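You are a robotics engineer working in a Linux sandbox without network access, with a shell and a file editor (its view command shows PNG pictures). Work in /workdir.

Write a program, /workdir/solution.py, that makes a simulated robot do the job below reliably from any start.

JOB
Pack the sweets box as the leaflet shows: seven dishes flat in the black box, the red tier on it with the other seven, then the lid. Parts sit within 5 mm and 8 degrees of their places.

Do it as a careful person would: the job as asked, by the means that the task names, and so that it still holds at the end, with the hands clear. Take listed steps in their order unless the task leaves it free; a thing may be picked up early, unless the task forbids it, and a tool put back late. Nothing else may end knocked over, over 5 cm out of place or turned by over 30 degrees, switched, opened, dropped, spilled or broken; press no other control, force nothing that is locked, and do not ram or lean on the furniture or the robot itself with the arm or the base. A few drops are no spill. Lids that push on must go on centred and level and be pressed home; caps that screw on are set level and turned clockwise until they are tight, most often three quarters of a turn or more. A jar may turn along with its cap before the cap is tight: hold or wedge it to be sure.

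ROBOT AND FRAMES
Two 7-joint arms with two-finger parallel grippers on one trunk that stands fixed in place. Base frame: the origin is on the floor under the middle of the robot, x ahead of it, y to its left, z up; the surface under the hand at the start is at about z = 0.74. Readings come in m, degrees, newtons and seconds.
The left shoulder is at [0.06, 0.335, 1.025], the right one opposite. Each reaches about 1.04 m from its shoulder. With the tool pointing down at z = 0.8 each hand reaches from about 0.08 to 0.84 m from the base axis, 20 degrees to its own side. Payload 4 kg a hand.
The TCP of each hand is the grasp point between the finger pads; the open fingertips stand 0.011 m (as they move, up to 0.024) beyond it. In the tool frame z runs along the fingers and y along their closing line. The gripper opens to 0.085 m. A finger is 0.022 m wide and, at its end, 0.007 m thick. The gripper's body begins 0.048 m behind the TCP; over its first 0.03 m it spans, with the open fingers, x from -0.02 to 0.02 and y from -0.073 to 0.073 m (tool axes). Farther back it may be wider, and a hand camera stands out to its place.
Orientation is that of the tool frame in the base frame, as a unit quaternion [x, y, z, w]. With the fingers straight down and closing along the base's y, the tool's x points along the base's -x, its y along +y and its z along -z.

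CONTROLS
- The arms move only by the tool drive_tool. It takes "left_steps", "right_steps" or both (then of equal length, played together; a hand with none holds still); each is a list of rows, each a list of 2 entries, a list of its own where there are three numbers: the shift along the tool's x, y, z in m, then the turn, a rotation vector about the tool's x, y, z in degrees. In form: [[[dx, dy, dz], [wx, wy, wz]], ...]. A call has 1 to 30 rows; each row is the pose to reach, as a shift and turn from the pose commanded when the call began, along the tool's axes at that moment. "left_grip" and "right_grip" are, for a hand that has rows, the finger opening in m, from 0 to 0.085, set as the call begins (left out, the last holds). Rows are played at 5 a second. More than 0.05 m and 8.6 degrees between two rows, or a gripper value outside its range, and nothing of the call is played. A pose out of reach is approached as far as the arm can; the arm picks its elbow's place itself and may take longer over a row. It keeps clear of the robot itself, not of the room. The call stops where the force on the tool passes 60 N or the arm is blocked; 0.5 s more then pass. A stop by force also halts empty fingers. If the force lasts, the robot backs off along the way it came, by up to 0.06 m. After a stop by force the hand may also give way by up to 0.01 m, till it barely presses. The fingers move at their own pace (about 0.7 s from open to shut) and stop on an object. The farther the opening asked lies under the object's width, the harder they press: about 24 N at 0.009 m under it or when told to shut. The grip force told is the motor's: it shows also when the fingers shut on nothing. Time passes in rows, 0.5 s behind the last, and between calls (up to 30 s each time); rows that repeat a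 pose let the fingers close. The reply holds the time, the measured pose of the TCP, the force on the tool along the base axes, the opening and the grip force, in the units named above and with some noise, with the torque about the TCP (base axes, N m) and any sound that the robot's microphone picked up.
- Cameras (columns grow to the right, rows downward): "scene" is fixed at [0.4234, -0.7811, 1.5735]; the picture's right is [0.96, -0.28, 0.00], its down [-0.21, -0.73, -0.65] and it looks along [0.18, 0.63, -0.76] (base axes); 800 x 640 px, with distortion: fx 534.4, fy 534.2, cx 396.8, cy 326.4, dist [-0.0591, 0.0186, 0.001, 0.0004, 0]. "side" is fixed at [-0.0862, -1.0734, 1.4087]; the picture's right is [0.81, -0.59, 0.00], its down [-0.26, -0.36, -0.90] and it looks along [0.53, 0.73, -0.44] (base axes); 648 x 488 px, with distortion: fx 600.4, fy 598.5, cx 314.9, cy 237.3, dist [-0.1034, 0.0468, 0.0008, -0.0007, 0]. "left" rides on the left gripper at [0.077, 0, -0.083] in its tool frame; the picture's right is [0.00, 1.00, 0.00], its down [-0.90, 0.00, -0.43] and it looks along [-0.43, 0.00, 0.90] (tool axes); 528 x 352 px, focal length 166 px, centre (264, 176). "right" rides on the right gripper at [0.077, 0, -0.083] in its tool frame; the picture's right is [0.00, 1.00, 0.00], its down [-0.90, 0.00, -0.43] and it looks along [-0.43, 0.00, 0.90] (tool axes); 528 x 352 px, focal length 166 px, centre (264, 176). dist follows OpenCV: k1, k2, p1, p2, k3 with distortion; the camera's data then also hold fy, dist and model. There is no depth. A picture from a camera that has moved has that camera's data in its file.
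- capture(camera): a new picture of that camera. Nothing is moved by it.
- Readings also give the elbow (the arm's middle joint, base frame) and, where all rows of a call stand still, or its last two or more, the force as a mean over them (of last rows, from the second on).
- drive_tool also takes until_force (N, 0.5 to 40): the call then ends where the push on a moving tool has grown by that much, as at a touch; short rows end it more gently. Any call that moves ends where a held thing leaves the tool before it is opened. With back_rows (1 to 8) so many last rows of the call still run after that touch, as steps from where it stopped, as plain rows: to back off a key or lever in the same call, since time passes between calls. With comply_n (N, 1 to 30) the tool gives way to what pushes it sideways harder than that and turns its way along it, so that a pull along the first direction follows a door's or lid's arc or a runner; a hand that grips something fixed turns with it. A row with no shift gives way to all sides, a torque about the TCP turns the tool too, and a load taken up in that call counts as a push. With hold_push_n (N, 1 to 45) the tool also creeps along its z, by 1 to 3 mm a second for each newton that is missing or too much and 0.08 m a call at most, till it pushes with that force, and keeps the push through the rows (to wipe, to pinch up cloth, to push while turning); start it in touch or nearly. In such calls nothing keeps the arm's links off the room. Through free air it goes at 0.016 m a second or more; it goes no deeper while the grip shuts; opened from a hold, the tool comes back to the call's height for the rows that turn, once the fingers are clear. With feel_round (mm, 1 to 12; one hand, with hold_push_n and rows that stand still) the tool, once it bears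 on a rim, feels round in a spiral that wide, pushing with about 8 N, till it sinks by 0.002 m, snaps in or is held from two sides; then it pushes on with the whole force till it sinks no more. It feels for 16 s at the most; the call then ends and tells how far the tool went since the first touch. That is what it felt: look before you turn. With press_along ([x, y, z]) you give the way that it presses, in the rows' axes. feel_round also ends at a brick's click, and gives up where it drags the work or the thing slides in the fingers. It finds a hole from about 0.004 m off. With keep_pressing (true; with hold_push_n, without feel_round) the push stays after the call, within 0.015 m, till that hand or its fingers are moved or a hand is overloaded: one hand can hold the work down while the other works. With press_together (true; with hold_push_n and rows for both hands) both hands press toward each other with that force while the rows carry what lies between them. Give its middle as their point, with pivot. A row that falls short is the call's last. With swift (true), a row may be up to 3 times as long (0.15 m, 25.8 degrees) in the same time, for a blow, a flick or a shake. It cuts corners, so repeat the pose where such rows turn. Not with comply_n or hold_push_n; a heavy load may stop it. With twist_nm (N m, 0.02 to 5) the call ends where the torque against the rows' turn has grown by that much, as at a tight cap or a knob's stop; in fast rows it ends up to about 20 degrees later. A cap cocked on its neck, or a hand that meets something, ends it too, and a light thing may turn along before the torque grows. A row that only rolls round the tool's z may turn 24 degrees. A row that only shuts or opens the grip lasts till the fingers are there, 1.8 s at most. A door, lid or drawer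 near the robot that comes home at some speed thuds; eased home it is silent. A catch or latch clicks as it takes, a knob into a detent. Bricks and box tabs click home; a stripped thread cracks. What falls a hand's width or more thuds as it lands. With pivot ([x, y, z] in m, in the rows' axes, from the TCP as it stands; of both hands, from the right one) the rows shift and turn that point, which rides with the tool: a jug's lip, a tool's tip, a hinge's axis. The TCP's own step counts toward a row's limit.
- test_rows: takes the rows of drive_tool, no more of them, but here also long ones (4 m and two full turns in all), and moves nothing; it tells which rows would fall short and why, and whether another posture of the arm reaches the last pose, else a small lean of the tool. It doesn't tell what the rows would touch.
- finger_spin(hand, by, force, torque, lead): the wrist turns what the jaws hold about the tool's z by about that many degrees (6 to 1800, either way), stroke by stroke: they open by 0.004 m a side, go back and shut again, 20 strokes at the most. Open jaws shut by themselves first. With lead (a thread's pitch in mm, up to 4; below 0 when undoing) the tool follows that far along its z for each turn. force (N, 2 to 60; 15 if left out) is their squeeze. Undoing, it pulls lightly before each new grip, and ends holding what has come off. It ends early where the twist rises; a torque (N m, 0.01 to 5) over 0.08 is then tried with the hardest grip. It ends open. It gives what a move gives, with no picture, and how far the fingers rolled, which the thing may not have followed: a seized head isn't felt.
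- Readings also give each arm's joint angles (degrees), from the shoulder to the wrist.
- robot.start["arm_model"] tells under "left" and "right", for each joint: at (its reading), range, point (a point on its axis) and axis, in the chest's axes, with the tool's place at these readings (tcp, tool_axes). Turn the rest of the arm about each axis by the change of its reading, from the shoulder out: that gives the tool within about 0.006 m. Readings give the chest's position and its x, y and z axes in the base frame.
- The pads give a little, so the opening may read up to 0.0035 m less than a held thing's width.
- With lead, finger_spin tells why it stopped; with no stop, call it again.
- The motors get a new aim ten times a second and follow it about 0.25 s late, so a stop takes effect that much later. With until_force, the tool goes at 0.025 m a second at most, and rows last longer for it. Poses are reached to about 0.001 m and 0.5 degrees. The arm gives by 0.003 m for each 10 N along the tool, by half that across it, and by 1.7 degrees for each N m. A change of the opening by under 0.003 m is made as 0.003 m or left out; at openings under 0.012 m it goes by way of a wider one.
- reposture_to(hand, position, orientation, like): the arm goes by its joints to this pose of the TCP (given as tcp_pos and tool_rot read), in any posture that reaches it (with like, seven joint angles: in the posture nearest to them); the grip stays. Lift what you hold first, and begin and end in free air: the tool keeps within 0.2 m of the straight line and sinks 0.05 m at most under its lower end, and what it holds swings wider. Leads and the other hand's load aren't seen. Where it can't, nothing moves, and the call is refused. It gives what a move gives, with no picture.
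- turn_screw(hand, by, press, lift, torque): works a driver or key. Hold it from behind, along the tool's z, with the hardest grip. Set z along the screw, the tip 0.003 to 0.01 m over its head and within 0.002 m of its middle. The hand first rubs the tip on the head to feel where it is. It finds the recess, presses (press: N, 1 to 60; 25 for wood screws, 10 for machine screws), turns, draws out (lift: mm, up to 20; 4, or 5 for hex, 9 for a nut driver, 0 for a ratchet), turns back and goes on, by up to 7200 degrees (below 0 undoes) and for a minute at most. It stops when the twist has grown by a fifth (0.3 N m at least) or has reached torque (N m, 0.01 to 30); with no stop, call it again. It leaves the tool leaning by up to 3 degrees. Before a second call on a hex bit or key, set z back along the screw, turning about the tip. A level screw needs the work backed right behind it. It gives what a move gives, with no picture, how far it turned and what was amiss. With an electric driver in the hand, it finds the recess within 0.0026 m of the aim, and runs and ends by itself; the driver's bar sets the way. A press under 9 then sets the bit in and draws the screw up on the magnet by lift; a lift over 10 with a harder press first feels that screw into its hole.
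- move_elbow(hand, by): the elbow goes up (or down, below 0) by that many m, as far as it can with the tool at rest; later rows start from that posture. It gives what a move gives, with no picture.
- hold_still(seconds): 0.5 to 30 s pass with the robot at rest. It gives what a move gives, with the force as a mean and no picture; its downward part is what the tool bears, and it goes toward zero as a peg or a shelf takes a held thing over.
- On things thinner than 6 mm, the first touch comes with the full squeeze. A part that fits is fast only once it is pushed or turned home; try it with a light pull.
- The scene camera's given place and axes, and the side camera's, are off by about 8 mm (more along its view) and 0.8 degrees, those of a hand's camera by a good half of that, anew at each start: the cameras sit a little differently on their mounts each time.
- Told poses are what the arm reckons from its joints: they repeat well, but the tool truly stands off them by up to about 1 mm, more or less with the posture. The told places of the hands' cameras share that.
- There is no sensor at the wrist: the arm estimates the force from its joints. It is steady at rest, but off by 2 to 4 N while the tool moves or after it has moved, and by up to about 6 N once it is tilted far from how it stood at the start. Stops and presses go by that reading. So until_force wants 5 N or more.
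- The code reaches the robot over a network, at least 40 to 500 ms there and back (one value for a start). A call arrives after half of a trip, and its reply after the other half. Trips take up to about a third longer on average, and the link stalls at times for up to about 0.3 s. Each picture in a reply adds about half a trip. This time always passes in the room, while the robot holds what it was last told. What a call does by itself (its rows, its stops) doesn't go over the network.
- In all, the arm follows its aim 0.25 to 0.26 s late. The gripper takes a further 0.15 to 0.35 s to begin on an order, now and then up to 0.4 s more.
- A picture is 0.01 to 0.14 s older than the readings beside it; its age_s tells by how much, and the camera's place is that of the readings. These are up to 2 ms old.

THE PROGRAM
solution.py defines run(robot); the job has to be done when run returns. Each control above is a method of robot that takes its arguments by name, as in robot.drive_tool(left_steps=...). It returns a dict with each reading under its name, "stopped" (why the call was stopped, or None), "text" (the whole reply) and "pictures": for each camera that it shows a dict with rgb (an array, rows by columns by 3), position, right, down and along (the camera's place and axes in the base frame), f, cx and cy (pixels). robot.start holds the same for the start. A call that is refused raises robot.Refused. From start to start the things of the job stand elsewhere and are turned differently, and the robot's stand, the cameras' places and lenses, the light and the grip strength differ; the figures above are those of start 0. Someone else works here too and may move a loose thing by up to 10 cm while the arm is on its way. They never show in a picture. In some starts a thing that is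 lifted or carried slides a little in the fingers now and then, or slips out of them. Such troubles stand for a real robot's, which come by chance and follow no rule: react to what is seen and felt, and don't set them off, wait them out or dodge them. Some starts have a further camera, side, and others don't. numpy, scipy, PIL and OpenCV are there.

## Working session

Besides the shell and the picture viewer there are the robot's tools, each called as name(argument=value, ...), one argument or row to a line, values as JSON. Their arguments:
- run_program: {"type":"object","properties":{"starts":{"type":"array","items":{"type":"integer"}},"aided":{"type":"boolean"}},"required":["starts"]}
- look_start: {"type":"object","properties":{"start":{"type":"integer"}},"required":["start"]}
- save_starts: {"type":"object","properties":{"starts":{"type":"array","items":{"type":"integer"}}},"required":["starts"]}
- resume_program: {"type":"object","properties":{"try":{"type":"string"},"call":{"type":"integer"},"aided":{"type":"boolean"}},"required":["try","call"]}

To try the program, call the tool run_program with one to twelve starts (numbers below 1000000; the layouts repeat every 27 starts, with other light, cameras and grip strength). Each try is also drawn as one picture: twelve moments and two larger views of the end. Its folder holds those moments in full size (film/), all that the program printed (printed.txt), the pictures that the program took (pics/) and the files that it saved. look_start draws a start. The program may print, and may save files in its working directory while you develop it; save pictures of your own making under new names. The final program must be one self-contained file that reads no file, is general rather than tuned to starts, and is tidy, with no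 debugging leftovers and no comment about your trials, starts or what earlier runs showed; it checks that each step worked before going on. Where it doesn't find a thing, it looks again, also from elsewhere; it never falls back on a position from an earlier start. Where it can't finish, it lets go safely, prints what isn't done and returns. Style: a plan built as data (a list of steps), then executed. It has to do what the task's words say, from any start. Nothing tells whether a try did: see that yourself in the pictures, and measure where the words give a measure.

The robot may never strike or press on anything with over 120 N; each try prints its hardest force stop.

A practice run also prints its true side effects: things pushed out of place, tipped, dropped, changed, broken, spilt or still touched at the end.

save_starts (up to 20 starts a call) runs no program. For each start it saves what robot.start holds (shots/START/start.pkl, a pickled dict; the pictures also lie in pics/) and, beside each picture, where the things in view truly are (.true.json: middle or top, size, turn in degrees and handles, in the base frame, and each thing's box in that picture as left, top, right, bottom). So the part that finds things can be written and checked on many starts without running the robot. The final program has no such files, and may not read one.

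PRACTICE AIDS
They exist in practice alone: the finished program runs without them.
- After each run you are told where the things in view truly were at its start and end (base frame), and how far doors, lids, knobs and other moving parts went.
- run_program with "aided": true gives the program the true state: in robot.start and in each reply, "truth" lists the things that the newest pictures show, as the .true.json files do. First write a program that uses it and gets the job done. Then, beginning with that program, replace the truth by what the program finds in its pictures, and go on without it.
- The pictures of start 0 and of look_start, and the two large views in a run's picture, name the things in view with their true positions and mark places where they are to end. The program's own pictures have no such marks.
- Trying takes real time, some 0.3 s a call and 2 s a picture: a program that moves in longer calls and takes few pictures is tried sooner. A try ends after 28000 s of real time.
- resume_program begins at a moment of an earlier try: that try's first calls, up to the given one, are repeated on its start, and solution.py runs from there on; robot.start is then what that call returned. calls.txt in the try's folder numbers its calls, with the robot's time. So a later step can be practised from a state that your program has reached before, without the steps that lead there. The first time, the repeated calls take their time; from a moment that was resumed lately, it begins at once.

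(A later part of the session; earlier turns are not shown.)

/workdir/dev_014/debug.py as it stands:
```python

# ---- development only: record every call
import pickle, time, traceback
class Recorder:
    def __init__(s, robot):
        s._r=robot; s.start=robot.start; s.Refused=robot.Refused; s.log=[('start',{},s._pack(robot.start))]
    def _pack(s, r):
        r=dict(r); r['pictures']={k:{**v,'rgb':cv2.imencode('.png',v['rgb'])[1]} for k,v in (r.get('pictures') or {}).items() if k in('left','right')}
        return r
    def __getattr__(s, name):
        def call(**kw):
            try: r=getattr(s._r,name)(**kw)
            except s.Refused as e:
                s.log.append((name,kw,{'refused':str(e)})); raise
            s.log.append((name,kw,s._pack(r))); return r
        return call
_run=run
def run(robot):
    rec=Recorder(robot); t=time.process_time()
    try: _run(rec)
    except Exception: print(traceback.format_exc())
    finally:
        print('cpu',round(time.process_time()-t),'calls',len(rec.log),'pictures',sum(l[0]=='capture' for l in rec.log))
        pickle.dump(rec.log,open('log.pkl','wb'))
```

```bash
cd /workdir && cat dev/p5_moves.py dev/p6_job.py
```

```text
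# ---------------------------------------------------------------- choosing a grasp

TILTS = [-10, 0, 8, 15, 21, 27, 33]
FINGER_HALF, LEAST_ROOM, HEADROOM = 0.011, 0.0025, 0.012


@functools.cache
def grasps(shape):
    """Tool poses in the part's frame that hold it by its knob or by the middle of a wall, and a cost for each."""
    poses, costs = [], []
    for tilt in TILTS:
        lean = np.radians(tilt)
        if shape.name in PLACES:
            ahead, height = 0.013 * np.tan(lean), shape.top - 0.026
            spots = [(rot_z(wall) @ [BOX_HALF - BOX_WALL / 2, 0, 0], wall + way)
                     for wall in range(0, 360, 90) for way in (90, -90)]
        else:
            ahead = 0.008 * np.sin(lean)
            height = shape.top + (0.004 if shape.name == "lid" else 0.002) + FINGER_HALF * abs(np.sin(lean))
            spots = [(np.zeros(3), yaw) for yaw in np.arange(0, 360, 7.5)]
        for spot, yaw in spots:
            tip = aimed(spot + rot_z(yaw) @ [ahead, 0, height], yaw, tilt)
            poses.append(tip @ frame([0, 0, -fingertip(shape.handle)]))
            costs.append((tilt / (20 if tilt > 0 else 9)) ** 2)
    return np.array(poses), np.array(costs)


@functools.cache
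def hand_points(opening):
    solids = [*gripper_solids(opening), (np.eye(4), CAMERA_BODY), (np.eye(4), WRIST_BODY)]
    return np.vstack([apply(pose, solid.skin(0.005)) for pose, solid in solids]).astype(np.float32)


def room(tools, opening, solids):
    """For each tool pose, how much room the open hand has from the solids that reach up to it."""
    points, least = hand_points(opening), np.full(len(tools), 0.012)
    heights = tools[:, 2, :3].astype(np.float32) @ points.T + tools[:, 2, 3:].astype(np.float32)
    solids = [(pose, solid, apply(pose, solid.corners)) for pose, solid in solids]
    solids = [(pose, solid, corners) for pose, solid, corners in solids if corners[:, 2].max() > heights.min() - 0.0005
              and np.linalg.norm(pose[:2, 3] - tools[:, :2, 3], axis=1).min() < 0.27]
    if solids:
        which, point = np.nonzero(heights < max(corners[:, 2].max() for _, _, corners in solids) + 0.01)
        low = np.einsum("nij,nj->in", tools[which, :3, :3], points[point]) + tools[which, :3, 3].T
        for pose, solid, corners in solids:
            near = np.flatnonzero(np.all((low > corners.min(0)[:, None] - 0.012) & (low < corners.max(0)[:, None] + 0.012), 0))
            np.minimum.at(least, which[near], -solid.depth(apply(inverse(pose), low[:, near].T)))
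    return least


def crowding(part, pose, others):
    """For each grasp, the cost of how near the hand comes to the other parts while the part is at this pose."""
    gaps = room(pose @ grasps(part.shape)[0], part.shape.opening, obstacles(others, part))
    return np.where(gaps > LEAST_ROOM, (np.maximum(0.009 - gaps, 0) / 0.0035) ** 2, np.inf)


def skyline(parts, but=None):
    """The height of the tallest part."""
    return max([TABLE + FOOT + BOX_HEIGHT] + [apply(pose, solid.corners)[:, 2].max() for pose, solid in obstacles(parts, but)])


def lifted(pose, z):
    return shifted(pose, UP * max(z - pose[2, 3], 0))


def effort(arm, holds, source, target, z):
    """For each grasp, the arm's strain in carrying a part from the source to the target at this height."""
    first, last = lifted(source, z) @ holds, lifted(target, z) @ holds
    (_, bearing_first, roll_first), (_, bearing_last, roll_last) = arm.wrist(first), arm.wrist(last)
    spin = np.radians(bearing_last + roll_last - bearing_first - roll_first)
    worst = np.zeros(len(holds))
    for share in (0.25, 0.5, 0.75):
        between = first + share * (last - first)
        between[:, :3, :3] = Rotation.from_rotvec(np.outer(share * spin, UP)).as_matrix() @ first[:, :3, :3]
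        worst = np.maximum(worst, arm.strain(between))
    ends = [np.maximum(arm.strain(high), arm.strain(pose @ holds)) for high, pose in ((first, source), (last, target))]
    return 0.6 * ends[0] + ends[1] + 0.2 * worst + 0.15 * np.abs(spin)


@dataclass
class Move:
    """One pick and place; a move that is not final only brings the part to a handier spot on the table."""
    cost: float
    arm: Arm
    part: Part
    grasp: np.ndarray
    target: np.ndarray
    final: bool = True
    vantages: list = field(default_factory=list)


def best_move(arms, part, source, targets, costs, z):
    """The cheapest way from the source to one of the targets, given each arm's cost and each grasp's at each target."""
    holds, leaning = grasps(part.shape)
    moves = []
    for arm, fee in arms.items():
        for target, cost in zip(targets, costs):
            total = fee + leaning + cost + effort(arm, holds, source, target, z)
            moves.append(Move(total.min(), arm, part, holds[total.argmin()], target))
    return min(moves, key=lambda move: move.cost)


def free_poses(part, others, spots):
    """Poses on these spots of the table that keep the part well clear of the others."""
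    rim = part.shape.points[part.shape.edges == OUTER]
    for spot in spots:
        near = [other for other in others if other is not part and other.pose is not None
                and np.linalg.norm(other.pose[:2, 3] - spot) < other.shape.radius + part.shape.radius + 0.012]
        for yaw in np.arange(0, part.shape.period - 1, 45):
            pose = flat(*spot, TABLE, yaw_of(part.pose) + yaw)
            pairs = [(other.shape.outline, apply(inverse(other.pose) @ pose, rim)) for other in near]
            pairs += [(part.shape.outline, apply(inverse(pose) @ other.pose, other.shape.points)) for other in near]
            if all(Solid(outline, -1, 1).depth(points).max() < -0.012 for outline, points in pairs):
                yield pose


def plan_move(arms, candidates, target, parts, spots):
    """How to bring one of the candidates to the target: straight there or, if that is awkward, by way of a spot."""
    targets = candidates[0].turns(target)
    moves = []
    for part in candidates:
        z = skyline(parts, part) + HEADROOM
        at_source, at_targets = crowding(part, part.pose, parts), [crowding(part, pose, parts) for pose in targets]
        turning = [2 * (not part.shape.dish) * (abs(wrap(yaw_of(pose) - yaw_of(part.pose))) > 50) for pose in targets]
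        direct = best_move(arms, part, part.pose, targets, [at_source + a + b for a, b in zip(at_targets, turning)], z)
        moves.append((direct, at_source, at_targets, z))
    best, at_source, at_targets, z = min(moves, key=lambda move: (move[0].cost, move[1].min()))
    if best.cost < 8:
        return best
    part, relays = best.part, []
    for pose in itertools.islice(free_poses(part, parts, spots), 120):
        onward = best_move(dict.fromkeys(arms, 0), part, pose, targets, at_targets, z).cost
        if onward < np.inf:
            relays.append((onward + best_move(arms, part, part.pose, [pose], [at_source], z).cost, len(relays), pose))
    for least, _, pose in sorted(relays)[:12]:
        if least + 4 < best.cost:
            at_spot = crowding(part, pose, parts)
            move = best_move(arms, part, part.pose, [pose], [at_source + at_spot], z)
            move.final = False
            move.cost += 4 + best_move(dict.fromkeys(arms, 0), part, pose, targets, [at_spot + a for a in at_targets], z).cost
            best = min(best, move, key=lambda move: move.cost)
    if best.cost == np.inf:
        raise Trouble(f"no way to move the {part.name} part")
    return best


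def table_spots(parts, centre):
    """Points of the table that lie among the parts, nearest to the centre first."""
    hull = cv2.convexHull(np.float32([part.pose[:2, 3] for part in parts if part.pose is not None]))
    grid = centre + 0.035 * np.array(list(itertools.product(range(-12, 13), repeat=2)))
    inside = [spot for spot in grid if cv2.pointPolygonTest(hull, tuple(spot), False) >= 0]
    return sorted(inside, key=lambda spot: np.linalg.norm(spot - centre))


# ---------------------------------------------------------------- the job

SURVEY = [(0.55, 0.36, 0.95, -90, 0), (0.50, 0.05, 0.95, -45, 0), (0.68, 0.02, 0.95, 20, 25), (0.70, 0.38, 0.95, 0, 20),
          (0.50, 0.30, 0.90, 15, 10), (0.58, 0.47, 0.95, 80, 0), (0.55, 0.10, 0.88, 120, 0)]
LOOKOUTS = [(0.40, 0.58, 0.98, 45, 5), (0.60, 0.60, 0.98, 30, 15), (0.76, 0.40, 0.98, 0, 28), (0.72, 0.08, 0.98, 25, 28),
            (0.56, 0.32, 0.98, 0, 10), (0.56, 0.02, 0.98, 30, 10), (0.42, 0.34, 0.98, -60, 0), (0.42, 0.05, 0.98, -40, 0)]
LEAFLET_YAW = -90
ATTEMPTS = 8


@dataclass(eq=False)
class Step:
    """One step of the plan: the action and, for a part to be put in, its kind, its tray and its place there."""
    action: str
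    kind: str = None
    tray: str = None
    place: np.ndarray = None
    part: Part = None

    def __str__(self):
        if self.action == "put":
            return f"put the {self.kind} dish into the {self.tray}" if SHAPES[self.kind].dish else f"put on the {self.kind}"
        return f"{self.action} the {self.tray or 'table'}"


def make_plan():
    def fill(tray):
        return [*(Step("put", kind, tray, place) for kind, place in PLACES[tray]), Step("inspect", tray=tray)]

    def close(tray, cover):
        return Step("put", cover, tray, flat(0, 0, SHAPES[tray].top - FOOT, 0))

    return [Step("survey"), *fill("box"), close("box", "tier"), *fill("tier"), close("tier", "lid")]


class Packer:
    """Carries out the steps of the plan."""

    def __init__(self, robot, plan):
        self.plan, self.scene = plan, Scene()
        self.arms = [Arm(robot, name) for name in ("right", "left")]
        self.arm, self.spots = None, []

    # ---- getting about

    def use(self, arm):
        """Make this arm the working one; the other waits aside."""
        if self.arm is not None and self.arm is not arm:
            self.arm.park()
        self.arm = arm

    def above(self, tool):
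        """The tool pose raised till the empty hand passes over all parts."""
        return lifted(tool, skyline(self.scene.parts) + 0.045)

    def visit(self, arm, tool, opening=None):
        """Take the empty hand to a pose above the parts and look."""
        self.use(arm)
        arm.rise(self.above(arm.aim)[2, 3])
        arm.go(self.above(tool), opening=opening)
        return arm.look()

    def overlooks(self, point, height):
        """Arms and tool poses that look down on a point from different sides, the handiest first."""
        options, chosen = [], []
        for arm, yaw, tilt, back in itertools.product(self.arms, range(0, 360, 30), (0, 12, 24), (0.045, 0.09, 0.14)):
            tool = self.above(aimed(point + rot_z(yaw) @ [-back, 0, height], yaw, tilt))
            options.append((float(arm.strain(tool)) + tilt / 24 + 25 * back + 3 * (arm is not self.arm), yaw, arm, tool))
        for cost, yaw, arm, tool in sorted(options, key=lambda option: option[0]):
            if cost < np.inf and all(abs(wrap(yaw - other)) > 70 for other, _, _ in chosen):
                chosen.append((yaw, arm, tool))
        return [(arm, tool) for _, arm, tool in chosen]

    def around(self, part):
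        """Pictures of a part from one side after another."""
        for arm, tool in self.overlooks(apply(part.pose, UP * part.shape.top), 0.06):
            yield self.visit(arm, tool)

    # ---- finding

    def survey(self, _):
        scene, seen = self.scene, []
        for arm in self.arms[::-1]:
            arm.park()
        for arm in self.arms:
            seen += calibrate(arm.mount, [self.visit(arm, arm.station(*station), 0.02) for station in SURVEY])
        choose(seen, scene.parts, [])
        for part in scene.parts:
            self.find(part)
        scene.box.pose = nearest(scene.box.turns(scene.box.pose), flat(0, 0, 0, LEAFLET_YAW))
        self.spots = table_spots(scene.parts, scene.box.pose[:2, 3])

    def find(self, part):
        """Look from one place after another, first near where the part was, until its pose is known."""
        if part.pose is not None:
            return
        places = [] if part.last is None else self.overlooks(np.r_[part.last[:2, 3], TABLE], 0.15)[:3]
        places += [(arm, arm.station(*station)) for arm in sorted(self.arms, key=lambda arm: arm is not self.arm)
                   for station in LOOKOUTS]
        for arm, tool in places:
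            self.scene.recover(self.visit(arm, tool, 0.02))
            if part.pose is not None:
                print('   found', part.name, 'call', len(arm.robot.log), part.last is not None and show(part.pose, part.last))  # DBG
                return
        raise Trouble(f"the {part.name} part is nowhere to be seen")

    def review(self, part):
        """Measure a part anew, from other sides if need be; if no picture shows it, it is lost."""
        for view in itertools.islice(self.around(part), 2):
            fit = self.scene.observe(view).get(part)
            if fit and fit.sharp and fit.share > 0.55:
                return
        part.lose()

    # ---- picking and placing

    def pick(self, move):
        """Grip the part and lift it."""
        arm, part, scene = move.arm, move.part, self.scene
        planned = part.pose
        if part not in scene.observe(self.visit(arm, part.pose @ move.grasp, part.shape.opening)):
            self.review(part)
            if part.pose is None:
                raise Trouble(f"the {part.name} part is no longer where it was")
            self.use(arm)
        tool = part.pose @ move.grasp
        print('   pick off', show(part.pose, planned))  # DBG
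        if (np.linalg.norm((part.pose - planned)[:3, 3]) > 0.012 or abs(wrap(yaw_of(part.pose) - yaw_of(planned))) > 6
                or room(tool[None], part.shape.opening, obstacles(scene.parts, part))[0] < 0.0015):
            raise Trouble(f"the {part.name} part has been moved")
        arm.go(self.above(tool), opening=part.shape.opening)
        if arm.creep(tool, 7) and arm.pose[2, 3] > tool[2, 3] + 0.002:
            raise Trouble(f"the fingers met something above the {part.name} part")
        arm.grip(0)
        self.check_grip(arm, part)
        scene.held, part.tray = part, None
        self.lift(move)

    def check_grip(self, arm, part):
        if not arm.holds(part):
            raise Trouble(f"the fingers do not hold the {part.name} part")

    def carry(self, move, pose, pace=0.028):
        try:
            move.arm.go(pose @ move.grasp, move.grasp, pace)
        finally:
            move.part.pose = move.arm.pose @ inverse(move.grasp)
        self.check_grip(move.arm, move.part)

    def aloft(self, part, pose):
        """The pose raised till the held part passes over all others."""
        return lifted(pose, skyline(self.scene.parts, part) + HEADROOM)

    def lift(self, move):
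        self.carry(move, self.aloft(move.part, move.part.pose), 0.015)

    def vantage(self, move, tray):
        """A new place to hold the part so that the camera sees past it to far walls of the tray that run both ways."""
        hover = self.aloft(move.part, move.target)
        best = (-np.inf, hover)
        for far, way in [(0, 0), *itertools.product((0.035, 0.06, 0.085, 0.115, 0.15), range(0, 360, 30))]:
            pose = shifted(hover, far * rot_z(way)[0])
            if (move.arm.strain(pose @ move.grasp) < np.inf
                    and all(np.linalg.norm((pose - other)[:3, 3]) > 0.04 for other in move.vantages)):
                shown = Evidence(move.arm.view.moved(pose @ move.grasp), tray, Part(move.part.shape, pose).solids(), 1)
                ways = tray.shape.tangents[shown.index[shown.facing & (tray.shape.edges[shown.index] == INNER)], :2]
                best = max(best, (min(*np.abs(ways).sum(0), 18) - 60 * far, pose), key=lambda trial: trial[0])
        move.vantages.append(best[1])
        return best[1]

    def line_up(self, move, step):
        """Bring the held part over its target and correct both its grasp and the target from a picture."""
        arm, part, scene = move.arm, move.part, self.scene
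        tray = getattr(scene, step.tray) if move.final else None
        for _ in range(4):
            self.carry(move, self.vantage(move, tray) if tray else self.aloft(part, move.target))
            view, before = arm.look(), move.target @ move.grasp
            scene.gauge_held(view)
            move.grasp = inverse(part.pose) @ arm.pose
            fits = scene.observe(view)
            if tray and not (tray in fits and fits[tray].sharp):
                print('   tray not seen')  # DBG
                continue
            if tray:
                move.target = nearest(part.turns(scene.rest(tray) @ step.place), move.target)
            tool = move.target @ move.grasp
            change = difference(tool, before)
            print('   target off', show(tool, before), tray and '%.2f %d %s' % (fits[tray].share, fits[tray].count, np.round(fits[tray].sigmas[[0, 1, 5]] * [1e3, 1e3, 57.3], 2)))  # DBG
            if np.linalg.norm(change[:3]) < 0.006 and np.linalg.norm(change[3:]) < 0.05:
                break
            if arm.strain(tool) == np.inf and np.linalg.norm(change[:3]) > 0.012:
                raise Trouble(f"the place of the {part.name} part is now out of reach")
        else:
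            raise Trouble(f"the {part.name} part cannot be lined up with its place")
        if room(tool[None], part.shape.handle + 0.006, obstacles(scene.parts, part))[0] < 0.0003:
            raise Trouble(f"the hand has no room at the place of the {part.name} part")
        self.carry(move, self.aloft(part, move.target))

    def lower(self, move):
        """Lower the held part and ease it past light rubbing; returns whether it has come down."""
        arm, goal = move.arm, shifted(move.target, -0.001 * UP) @ move.grasp
        touched = arm.creep(goal, 7)
        short = arm.pose[2, 3] - goal[2, 3]
        print('   down', touched, show(arm.pose, goal), 'call', len(arm.robot.log))  # DBG
        if touched and short < 0.013 and arm.holds(move.part):
            arm.play(2 * [shifted(goal, UP * max(short - 0.006, 0))])
            print('   pressed', show(arm.pose, goal), arm.robot.log[-1][2][arm.name + '_contact_force'])  # DBG
            arm.play([arm.pose])
        move.part.pose = arm.pose @ inverse(move.grasp)
        self.check_grip(arm, move.part)
        return short < 0.013

    def set_down(self, move, step):
        """Lower the held part onto its target, let go and look at it."""
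        arm, part, scene = move.arm, move.part, self.scene
        for _ in range(3):
            self.line_up(move, step)
            if self.lower(move):
                break
            self.lift(move)
        else:
            raise Trouble(f"the {part.name} part does not go down into its place")
        arm.grip(part.shape.opening - 0.004)
        part.pose = move.target
        arm.rise(self.above(arm.aim)[2, 3], 0.02)
        views = [arm.look()]
        scene.observe(views[0])
        scene.held = None
        if move.final and not part.shape.dish:
            views += itertools.islice(self.around(part), 2)
        if not scene.gauge(views, part, move.target, spread(2, 0.6, 0.2, 2.5), spread(4, 5, 0.3 / part.shape.radius, 5)):
            part.lose()
            raise Trouble(f"the {part.name} part cannot be seen where it was set down")
        print('   after', show(part.pose, move.target))  # DBG
        if move.final and self.seated(step):
            part.tray = getattr(scene, step.tray)

    def seated(self, step):
        """Whether the step's part lies flat at its place."""
        part, tray = step.part, getattr(self.scene, step.tray)
        if part is None or part.pose is None or tray.pose is None:
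            return False
        place = nearest(part.turns(tray.pose @ step.place), part.pose)
        return (self.scene.resting(part) and np.linalg.norm((part.pose - place)[:3, 3]) < 0.0035
                and abs(wrap(yaw_of(part.pose) - yaw_of(place))) < 5)

    def set_aside(self, move):
        """Put the held part down on the nearest free spot of the table that the arm reaches."""
        arm, part, scene = move.arm, move.part, self.scene
        self.lift(move)
        spots = sorted(self.spots, key=lambda spot: np.linalg.norm(spot - part.pose[:2, 3]))
        options = []
        for pose in itertools.islice(free_poses(part, scene.parts, spots), 150):
            cost = effort(arm, move.grasp[None], part.pose, pose, part.pose[2, 3])[0]
            if cost < np.inf and room((pose @ move.grasp)[None], part.shape.opening, obstacles(scene.parts, part))[0] > 0.006:
                options.append((cost + 5 * np.linalg.norm((pose - part.pose)[:2, 3]), len(options), pose))
        if not options:
            raise Trouble(f"no free spot for the {part.name} part")
        move.target, move.final = min(options)[2], False
        self.set_down(move, None)

    def let_go(self, move):
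        """Get the hand empty and clear after a move has gone wrong."""
        arm, part, scene = move.arm, move.part, self.scene
        for _ in range(3):
            if scene.held and arm.holds(part):
                try:
                    self.set_aside(move)
                except Trouble as trouble:
                    print(f"set the {part.name} part aside: {trouble}")
        if scene.held:
            if arm.width > 0.002:
                arm.creep(shifted(arm.aim, UP * (TABLE - part.pose[2, 3])), 7)
            part.lose()
            scene.held = None
        if arm is self.arm:
            arm.grip(max(part.shape.opening, arm.width))
            arm.rise(self.above(arm.aim)[2, 3], 0.02)

    def put(self, step):
        scene, tray = self.scene, getattr(self.scene, step.tray)
        for _ in range(ATTEMPTS):
            taken = [other.part for other in self.plan]
            candidates = [step.part] if step.part else [part for part in scene.parts
                                                        if part.name == step.kind and part not in taken]
            for part in (tray, *candidates):
                self.find(part)
            if self.seated(step):
                step.part.tray = tray
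                return
            move = plan_move({arm: 0.7 * (arm is not self.arm) for arm in self.arms}, candidates,
                             scene.rest(tray) @ step.place, scene.parts, self.spots)
            print(step, move.arm.name, move.final, round(move.cost, 1), 'tilt', round(np.degrees(np.arcsin(move.grasp[2, 0]))), 'call', len(move.arm.robot.log))  # DBG
            try:
                self.pick(move)
                step.part = move.part
                self.set_down(move, step)
            except Trouble as trouble:
                print(f"{step}: {trouble}")
                self.let_go(move)
                if move.vantages:
                    self.review(tray)
        if not self.seated(step):
            raise Trouble("all attempts failed")

    def inspect(self, step):
        """Look at all the dishes in the tray and put right those that are off their places."""
        scene, tray = self.scene, getattr(self.scene, step.tray)
        steps = [other for other in self.plan if other.action == "put" and other.tray == step.tray and SHAPES[other.kind].dish]
        for _ in range(3):
            unseen = {other.part for other in steps}
            for view in self.around(tray):
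                fits = scene.observe(view)
                unseen -= {part for part, fit in fits.items() if fit.share > 0.55}
                print('   inspect', *['%s %.2f %s' % (o.kind, fits[o.part].share if o.part in fits else 0, show(o.part.pose, nearest(o.part.turns(tray.pose @ o.place), o.part.pose))) for o in steps], sep='\n      ')  # DBG
                if not unseen:
                    break
            for part in unseen:
                part.tray = None
                part.lose()
            if all(self.seated(other) for other in steps):
                return
            for other in steps:
                self.put(other)
        raise Trouble("the dishes do not stay at their places")


def run(robot):
    plan = make_plan()
    packer = Packer(robot, plan)
    for number, step in enumerate(plan):
        try:
            getattr(packer, step.action)(step)
        except Trouble as trouble:
            print(f"{step}: {trouble}\nNot done: {'; '.join(map(str, plan[number:]))}")
            break
    else:
        print("The box is packed.")
    packer.arm.park()
```

```bash
cd /workdir && for f in mk.sh debug.py lib.py replay.py cases.py calls.py truth.py; do echo "### $f"; cat dev/$f; done; for f in ov.py zo.py sv.py pl.py; do echo "### tmp/$f"; cat tmp/$f; done; ls -la runs/015_start0 runs/015_start4 runs/014_start2; df -h /workdir; ls shots | head -40; ls shots/0
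```

```text
### mk.sh
#!/bin/sh
# mk.sh [extra files]: development build
cd /workdir; cat dev/p[0-9]_*.py "$@" dev/debug.py > solution.py; python3 -c "import ast;ast.parse(open('solution.py').read())"; wc -l solution.py
### debug.py

# ---- development only: record every call
import pickle, time, traceback
def show(a,b): return ' '.join('%.1f'%x for x in difference(a,b)*[1e3,1e3,1e3,57.3,57.3,57.3]).join('[]')
class Recorder:
    def __init__(s, robot):
        s._r=robot; s.start=robot.start; s.Refused=robot.Refused; s.log=[('start',{},s._pack(robot.start))]
    def _pack(s, r):
        r=dict(r); r['pictures']={k:{**v,'rgb':cv2.imencode('.png',v['rgb'])[1]} for k,v in (r.get('pictures') or {}).items() if k in('left','right')}
        return r
    def __getattr__(s, name):
        def call(**kw):
            try: r=getattr(s._r,name)(**kw)
            except s.Refused as e:
                s.log.append((name,kw,{'refused':str(e)})); raise
            s.log.append((name,kw,s._pack(r))); return r
        return call
_run=run
def run(robot):
    rec=Recorder(robot); t=time.process_time()
    try: _run(rec)
    except Exception: print(traceback.format_exc())
    finally:
        print('cpu',round(time.process_time()-t),'calls',len(rec.log),'pictures',sum(l[0]=='capture' for l in rec.log))
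        pickle.dump(rec.log,open('log.pkl','wb'))
### lib.py
import sys,pickle,json,time,os,glob
sys.path.insert(0,'/workdir/dev')
src=''.join(open(f).read() for f in sorted(glob.glob('/workdir/dev/p[0-9]_*.py')))
open('/workdir/tmp/built.py','w').write(src); sys.path.insert(0,'/workdir/tmp')
from built import *
import built
from mont import mont
np.set_printoptions(precision=3,suppress=True,linewidth=170)
def draw(view,rgb,parts,scale=3,others=True,grip=False):
    im=cv2.resize(rgb,None,fx=scale,fy=scale,interpolation=cv2.INTER_CUBIC)
    for p in parts:
        if p.pose is None: continue
        oth=[s for q in parts if q is not p and q.pose is not None for s in q.solids()]
        e=Evidence(view,p,oth,3)
        if not len(e.index): continue
        m,w,_=e.match(1.0)
        for u,ww in zip(e.pixels,w):
            cv2.circle(im,(int((u[0]+.5)*scale*16-8),int((u[1]+.5)*scale*16-8)),14,(0,255,255) if ww>0.3 else (255,0,255),-1,cv2.LINE_AA,4)
    if grip:
        for pose,s in [(view.tool@a,b) for a,b in view.fingers]:
            uv,d=view.project(apply(pose,s.corners)); 
            hull=cv2.convexHull(np.int32(np.clip((uv+.5)*scale,-5000,5000))); cv2.polylines(im,[hull],True,(255,255,0),1)
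    return im
def load(run):
    L=pickle.load(open(glob.glob(f'/workdir/runs/{run}*/log.pkl')[0],'rb'))
    for l in L:
        for p in (l[2].get('pictures') or {}).values(): p['rgb']=cv2.imdecode(p['rgb'],1)
    return L
def told(r,h): return frame(r[h+'_tcp_pos'],Rotation.from_quat(r[h+'_tool_rot']).as_matrix())
def mmdeg(d): return np.r_[d[:3]*1000,np.degrees(d[3:])]
def views_of(L):
    M={h:Mount() for h in('left','right')}; out=[]; last=L[0][2]
    for n,kw,r in L:
        if n!='capture' and 'clock' in r: last=r
        for h,p in (r.get('pictures') or {}).items():
            v=View(p,M[h],told(last,h),last[h+'_width']); v.rgb=p['rgb']; v.hand=h; v.truth=r.get('truth'); out.append(v)
    return out,M
built.show=show=lambda a,b: ' '.join('%.1f'%x for x in difference(a,b)*[1e3,1e3,1e3,57.3,57.3,57.3]).join('[]')
### replay.py
# replay.py RUN: run the code of that run (or, with 'cur', the current code) on the recorded replies
import sys; sys.path.insert(0,'/workdir/dev')
from truth import *
import types
class End(BaseException): pass
class Replay:
    class Refused(Exception): pass
    def __init__(s,L): s.L=L; s.k=0; s.start=L[0][2]
    @property
    def log(s): return s.L[:s.k+1]
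    def __getattr__(s,name):
        def call(**kw):
            if s.k+1>=len(s.L): raise End('log over')
            n,k,r=s.L[s.k+1]
            if n!=name or set(k)!=set(kw): raise End(f'diverged at {s.k+1}: {name} {set(kw)} vs {n} {set(k)}')
            s.k+=1
            if 'refused' in r: raise s.Refused(r['refused'])
            return r
        return call
def module_of(run):
    m=types.ModuleType('sol'); sys.modules['sol']=m
    exec(compile(open(f'/workdir/runs/{run}/solution.py').read(),'sol','exec'),m.__dict__); return m
def states(run):
    """For each capture of the run: what the program believed just before it and just before the next call."""
    fn=f'/workdir/tmp/states_{run}.pkl'
    if os.path.exists(fn): return {**pickle.load(open(fn,'rb')),'old':run<'016'}
    m=module_of(run); R=Replay(load(run)); plan=m.make_plan(); P=m.Packer(R,plan); out={}
    def snap():
        sc=P.scene; ix=lambda p: None if p is None else sc.parts.index(p)
        return dict(parts=[(p.name,None if p.pose is None else p.pose.copy(),ix(p.tray)) for p in sc.parts],held=ix(sc.held))
    ol=m.Arm.look; op=m.Arm.play; last=[None]
    def close():
        if last[0] is not None: out[last[0]]['after']=snap(); last[0]=None
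    def look(self):
        close(); b=snap(); v=ol(self); out[R.k]=dict(hand=self.name,tool=self.pose,width=self.width,before=b); last[0]=R.k; return v
    def play(self,*a,**k): close(); return op(self,*a,**k)
    m.Arm.look=look; m.Arm.play=play; m.print=lambda *a,**k: None
    try:
        for s in plan: getattr(P,s.action)(s)
    except (End,Exception) as e: print('replay ended:',e)
    close()
    res=dict(shots=out,mounts={a.name:a.mount.pose for a in P.arms}); pickle.dump(res,open(fn,'wb')); return res
OLD={'pink':[0,-.002279,0],'purple':[.00265,-.000837,0],'teal':[-.00265,-.000837,0]}
def shot(L,S,k,when='before'):
    """(view, scene) of capture k with the current code."""
    s=S['shots'][k]; pic=L[k][2]['pictures'][s['hand']]
    v=View(pic,Mount(S['mounts'][s['hand']],True),s['tool'],s['width']); v.rgb=pic['rgb']
    sc=Scene()
    for p,(n,pose,t) in zip(sc.parts,s[when]['parts']): p.pose=pose if pose is None or not S.get('old') else pose@frame(OLD.get(n,[0,0,0])); p.tray=None if t is None else sc.parts[t]
    sc.held=None if s[when]['held'] is None else sc.parts[s[when]['held']]
    return v,sc
if __name__=='__main__':
    for run in sys.argv[1:]: S=states(run); print(run,len(S['shots']),{h:mmdeg(difference(m,np.eye(4))) for h,m in S['mounts'].items()})
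### cases.py
# cases of (view, scene with true poses) from aided runs
import sys; sys.path.insert(0,'/workdir/dev')
from replay import *
def true_scene(L,S,k):
    v,sc=shot(L,S,k,'after'); T=L[k][2].get('truth') or []; sure=[]
    T=[t for t in T if t['name'].split()[0] in list(SHAPES)+['sweets','upper'] and t['tilt']<2]
    for q in truth_parts(T):
        c=[p for p in sc.known(sc.held) if p.shape is q.shape and np.linalg.norm((p.pose-q.pose)[:3,3])<0.012]
        if c:
            p=c[0]; t=nearest(q.turns(q.pose),p.pose)
            yaw=yaw_of(t)+np.clip(wrap(yaw_of(p.pose)-yaw_of(t)),-.5,.5)
            p.pose=flat(*t[:3,3],yaw); sure.append(p)
    return v,sc,sure
def cases(runs,step=1):
    for run in runs:
        L=load(run); S=states(run)
        for k in list(S['shots'])[::step]:
            if k<33: continue
            v,sc,sure=true_scene(L,S,k)
            for p in sure:
                if not sc.covered(p) and np.linalg.norm((p.pose-v.pose)[:2,3])<0.2+p.shape.radius and len(Evidence(v,p,obstacles(sc.parts,p),1).index)>max(30,0.15*len(p.shape.points)):
                    yield run,k,v,sc,p
### calls.py
import sys; sys.path.insert(0,'/workdir/dev')
from truth import *
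np.set_printoptions(precision=1)
L=load(sys.argv[1]); a,b=int(sys.argv[2]),int(sys.argv[3])
for i,(n,kw,r) in enumerate(L):
    if not a<=i<=b: continue
    if n=='capture': print(i,'capture',kw['camera']); continue
    if 'refused' in r: print(i,n,r); continue
    h=kw.get('hand') or ('left' if 'left_steps' in kw else 'right')
    st=kw.get(h+'_steps',[[[0,0,0],[0,0,0]]])
    print(i,n[:5],h[0],r['clock'],len(st),np.array(st[-1][0])*1000,{k:v for k,v in kw.items() if k in('until_force',h+'_grip')},r[h+'_tcp_pos'],'F',r[h+'_contact_force'],'T',r[h+'_wrist_torque'],'w',r[h+'_width'],(r['stopped'] or '')[:90], [round(j) for j in r[h+'_joint angles']] if len(sys.argv)>4 else '')
### truth.py
from lib import *
def truth_parts(T):
    out=[]
    for t in T:
        n={'sweets box':'box','upper tier':'tier','sweets box lid':'lid'}.get(t['name'],t['name'].split()[0])
        s=SHAPES[n]; off=-90 if n=='yellow' else 0
        o=s.outline@rot_z(off)[:2,:2].T; c=(o.max(0)+o.min(0))/2
        p=np.array(t['centre'][:2])-rot_z(t['yaw'])[:2,:2]@c
        out.append(Part(s,flat(*p,t['foot_top_z'][0] if 'foot_top_z' in t else TABLE,t['yaw']+off)))
    return out
def start_truth(i):
    th={}
    for c in ['scene','side','left','right']:
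        for x in json.load(open(f'/workdir/shots/{i%27}/pics/000_{c}.true.json'))['things']: th[(x['name'],tuple(x['centre']))]=x
    return truth_parts(th.values())
### tmp/ov.py
# ov.py RUN calls scale cols [when] : overlay beliefs
import sys; sys.path.insert(0,'/workdir/dev')
from replay import *
run=sys.argv[1]; L=load(run); S=states(run); ims=[]
ks=[int(k) for k in sys.argv[2].split(',')]; sc_=float(sys.argv[3]); when=sys.argv[5] if len(sys.argv)>5 else 'after'
gam=float(sys.argv[6]) if len(sys.argv)>6 else 1
for k in ks:
    k=min(S['shots'],key=lambda j:abs(j-k)); v,sc=shot(L,S,k,'after' if when=='raw' else when)
    im=draw(v,np.uint8(255*(v.rgb/255)**gam),[] if when=='raw' else [p for p in sc.known() if not sc.covered(p)],sc_); cv2.putText(im,str(k),(4,20),0,0.7,(0,255,0),2); ims.append(im)
mont(ims,int(sys.argv[4]),'/workdir/tmp/m1.png'); print('ok')
### tmp/zo.py
# zo.py kind RUN:call ... : zoom on the part of that kind that is nearest to the camera
import sys; sys.path.insert(0,'/workdir/dev')
from replay import *
ims=[]; cache={}
for a in sys.argv[2:]:
    run,k=a.split(':'); 
    if run not in cache: cache[run]=(load(run),states(run))
    L,S=cache[run]; k=min(S['shots'],key=lambda j:abs(j-int(k))); v,sc=shot(L,S,k,'before')
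    p=min([p for p in sc.known() if p.name==sys.argv[1]],key=lambda p:np.linalg.norm(p.pose[:2,3]-v.tool[:2,3]))
    if p is not sc.held or v.tool[2,3]>p.pose[2,3]+0.08:
        e=sc.rest(p); p.pose=e; f=adjust([v],{p:(e,spread(2,.6,.2,2))},sc.parts)[p]
    c=v.project(apply(p.pose,UP*0.027))[0]; Z=5; R=50
    big=cv2.resize(v.rgb,None,fx=Z,fy=Z,interpolation=cv2.INTER_CUBIC); raw=big.copy()
    e=Evidence(v,p,obstacles(sc.parts,p),3); m,w,_=e.match(1.0)
    for u,ww in zip(e.pixels,w): cv2.circle(big,(int((u[0]+.5)*Z),int((u[1]+.5)*Z)),2,(0,255,255) if ww>0.6 else (0,0,255) if ww>0.3 else (255,0,255),-1)
    x,y=np.int32(np.clip(c,R,[528-R,352-R]))
    cut=lambda im: im[(y-R)*Z:(y+R)*Z,(x-R)*Z:(x+R)*Z].copy()
    t=cut(big); cv2.putText(t,'%s %.2f'%(a[4:],w.mean()),(4,20),0,0.7,(0,255,0),2); ims+= [np.vstack([cut(raw),t])]
mont(ims,4,'/workdir/tmp/m1.png'); print('ok')
### tmp/sv.py
import sys; sys.path.insert(0,'dev')
from truth import *
cv2.setNumThreads(1)
for run in sys.argv[1:]:
    L=load(run); T=start_truth(int(run.split('start')[1])); V,M=views_of(L); seen=[]
    for h in('left','right'):
        vs=[v for v in V[2:] if v.hand==h][:7]; t=time.time()
        W=calibrate(M[h],vs); seen+=W; print(run,h,round(time.time()-t),mmdeg(difference(M[h].pose,np.eye(4))).round(2))
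        o=''
        for w in sorted(W,key=lambda w:-w.merit):
            m=[q for q in T if alike(q,w.part,0.008,4)]
            o+=' %s %.2f/%d %s;'%(w.part.name,w.fit.share,w.fit.count,'%.1f'%(np.linalg.norm((w.part.pose-m[0].pose)[:3,3])*1000) if m else '-' if w.part.name=='orange' else 'FALSE')
        print('  ',o)
    P=all_parts(); choose(seen,P,[]); print('   missing',[p.name for p in P if p.pose is None])
### tmp/pl.py
import sys; sys.path.insert(0,'dev')
from truth import *
class R: pass
for i in range(int(sys.argv[1]),27,2):
    r=R(); r.start=pickle.load(open(f'shots/{i}/start.pkl','rb')); arms=[Arm(r,h) for h in('left','right')]
    parts=start_truth(i); by=lambda n:[p for p in parts if p.name==n]
    box,tier,lid=by('box')[0],by('tier')[0],by('lid')[0]
    box.pose=min(box.turns(box.pose),key=lambda p:abs(wrap(yaw_of(p)+90)))
    spots=table_spots(parts,box.pose[:2,3]); on=flat(0,0,BOX_HEIGHT-FOOT,0)
    steps=[(n,box,p) for n,p in PLACES['box']]+[('tier',box,on)]+[(n,tier,p) for n,p in PLACES['tier'] if n!='orange']+[('lid',tier,flat(0,0,BOX_HEIGHT,0))]
    last=arms[1]; t=time.time(); print(i,end=': ')
    for n,tray,pl in steps:
        for k in range(3):
            try: m=plan_move({a:0.7*(a is not last) for a in arms},[p for p in by(n) if p.tray is None],tray.pose@pl,parts,spots)
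            except Trouble as e: print('FAIL',n,end=' '); break
            last=m.arm; tl=np.degrees(np.arcsin(m.grasp[2,0]))
            print('%s%s %s%.0f/%.1f'%('' if m.final else '*',n[:3],m.arm.name[0].upper(),tl,m.cost),end=' ')
            m.part.pose=m.target
            if m.final: m.part.tray=tray; m.part.pose=tray.pose@pl; break
    print(round(time.time()-t))
runs/014_start2:
total 35684
drwxr-xr-x  2 agent agent     4096 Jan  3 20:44 .
drwxr-xr-x 22 agent agent     4096 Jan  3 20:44 ..
-rw-r--r--  1 agent agent    10834 Jan  1  1970 calls.txt
-rw-r--r--  1 agent agent  1306820 Jan  1  1970 film.png
-rw-r--r--  1 agent agent 35109469 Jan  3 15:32 log.pkl
-rw-r--r--  1 agent agent    22065 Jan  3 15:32 printed.txt
-rw-r--r--  1 agent agent    70853 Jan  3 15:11 solution.py

runs/015_start0:
total 26416
drwxr-xr-x  2 agent agent     4096 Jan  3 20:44 .
drwxr-xr-x 22 agent agent     4096 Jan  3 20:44 ..
-rw-r--r--  1 agent agent     7581 Jan  1  1970 calls.txt
-rw-r--r--  1 agent agent  1403157 Jan  1  1970 film.png
-rw-r--r--  1 agent agent 25537994 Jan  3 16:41 log.pkl
-rw-r--r--  1 agent agent    10393 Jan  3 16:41 printed.txt
-rw-r--r--  1 agent agent    75189 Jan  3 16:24 solution.py

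runs/015_start4:
total 25752
drwxr-xr-x  2 agent agent     4096 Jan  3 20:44 .
drwxr-xr-x 22 agent agent     4096 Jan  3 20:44 ..
-rw-r--r--  1 agent agent     6775 Jan  1  1970 calls.txt
-rw-r--r--  1 agent agent  1426286 Jan  1  1970 film.png
-rw-r--r--  1 agent agent 24832036 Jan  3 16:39 log.pkl
-rw-r--r--  1 agent agent     9782 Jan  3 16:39 printed.txt
-rw-r--r--  1 agent agent    75189 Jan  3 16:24 solution.py
Filesystem      Size  Used Avail Use% Mounted on
/dev/vda        252G  1.9G   80G   3% /
0
1
10
11
12
13
14
15
16
17
18
19
2
20
21
22
23
24
25
26
3
4
5
6
7
8
9
pics
start.pkl
```

```bash
cd /workdir && sh dev/mk.sh
```

```text
1590 solution.py
```

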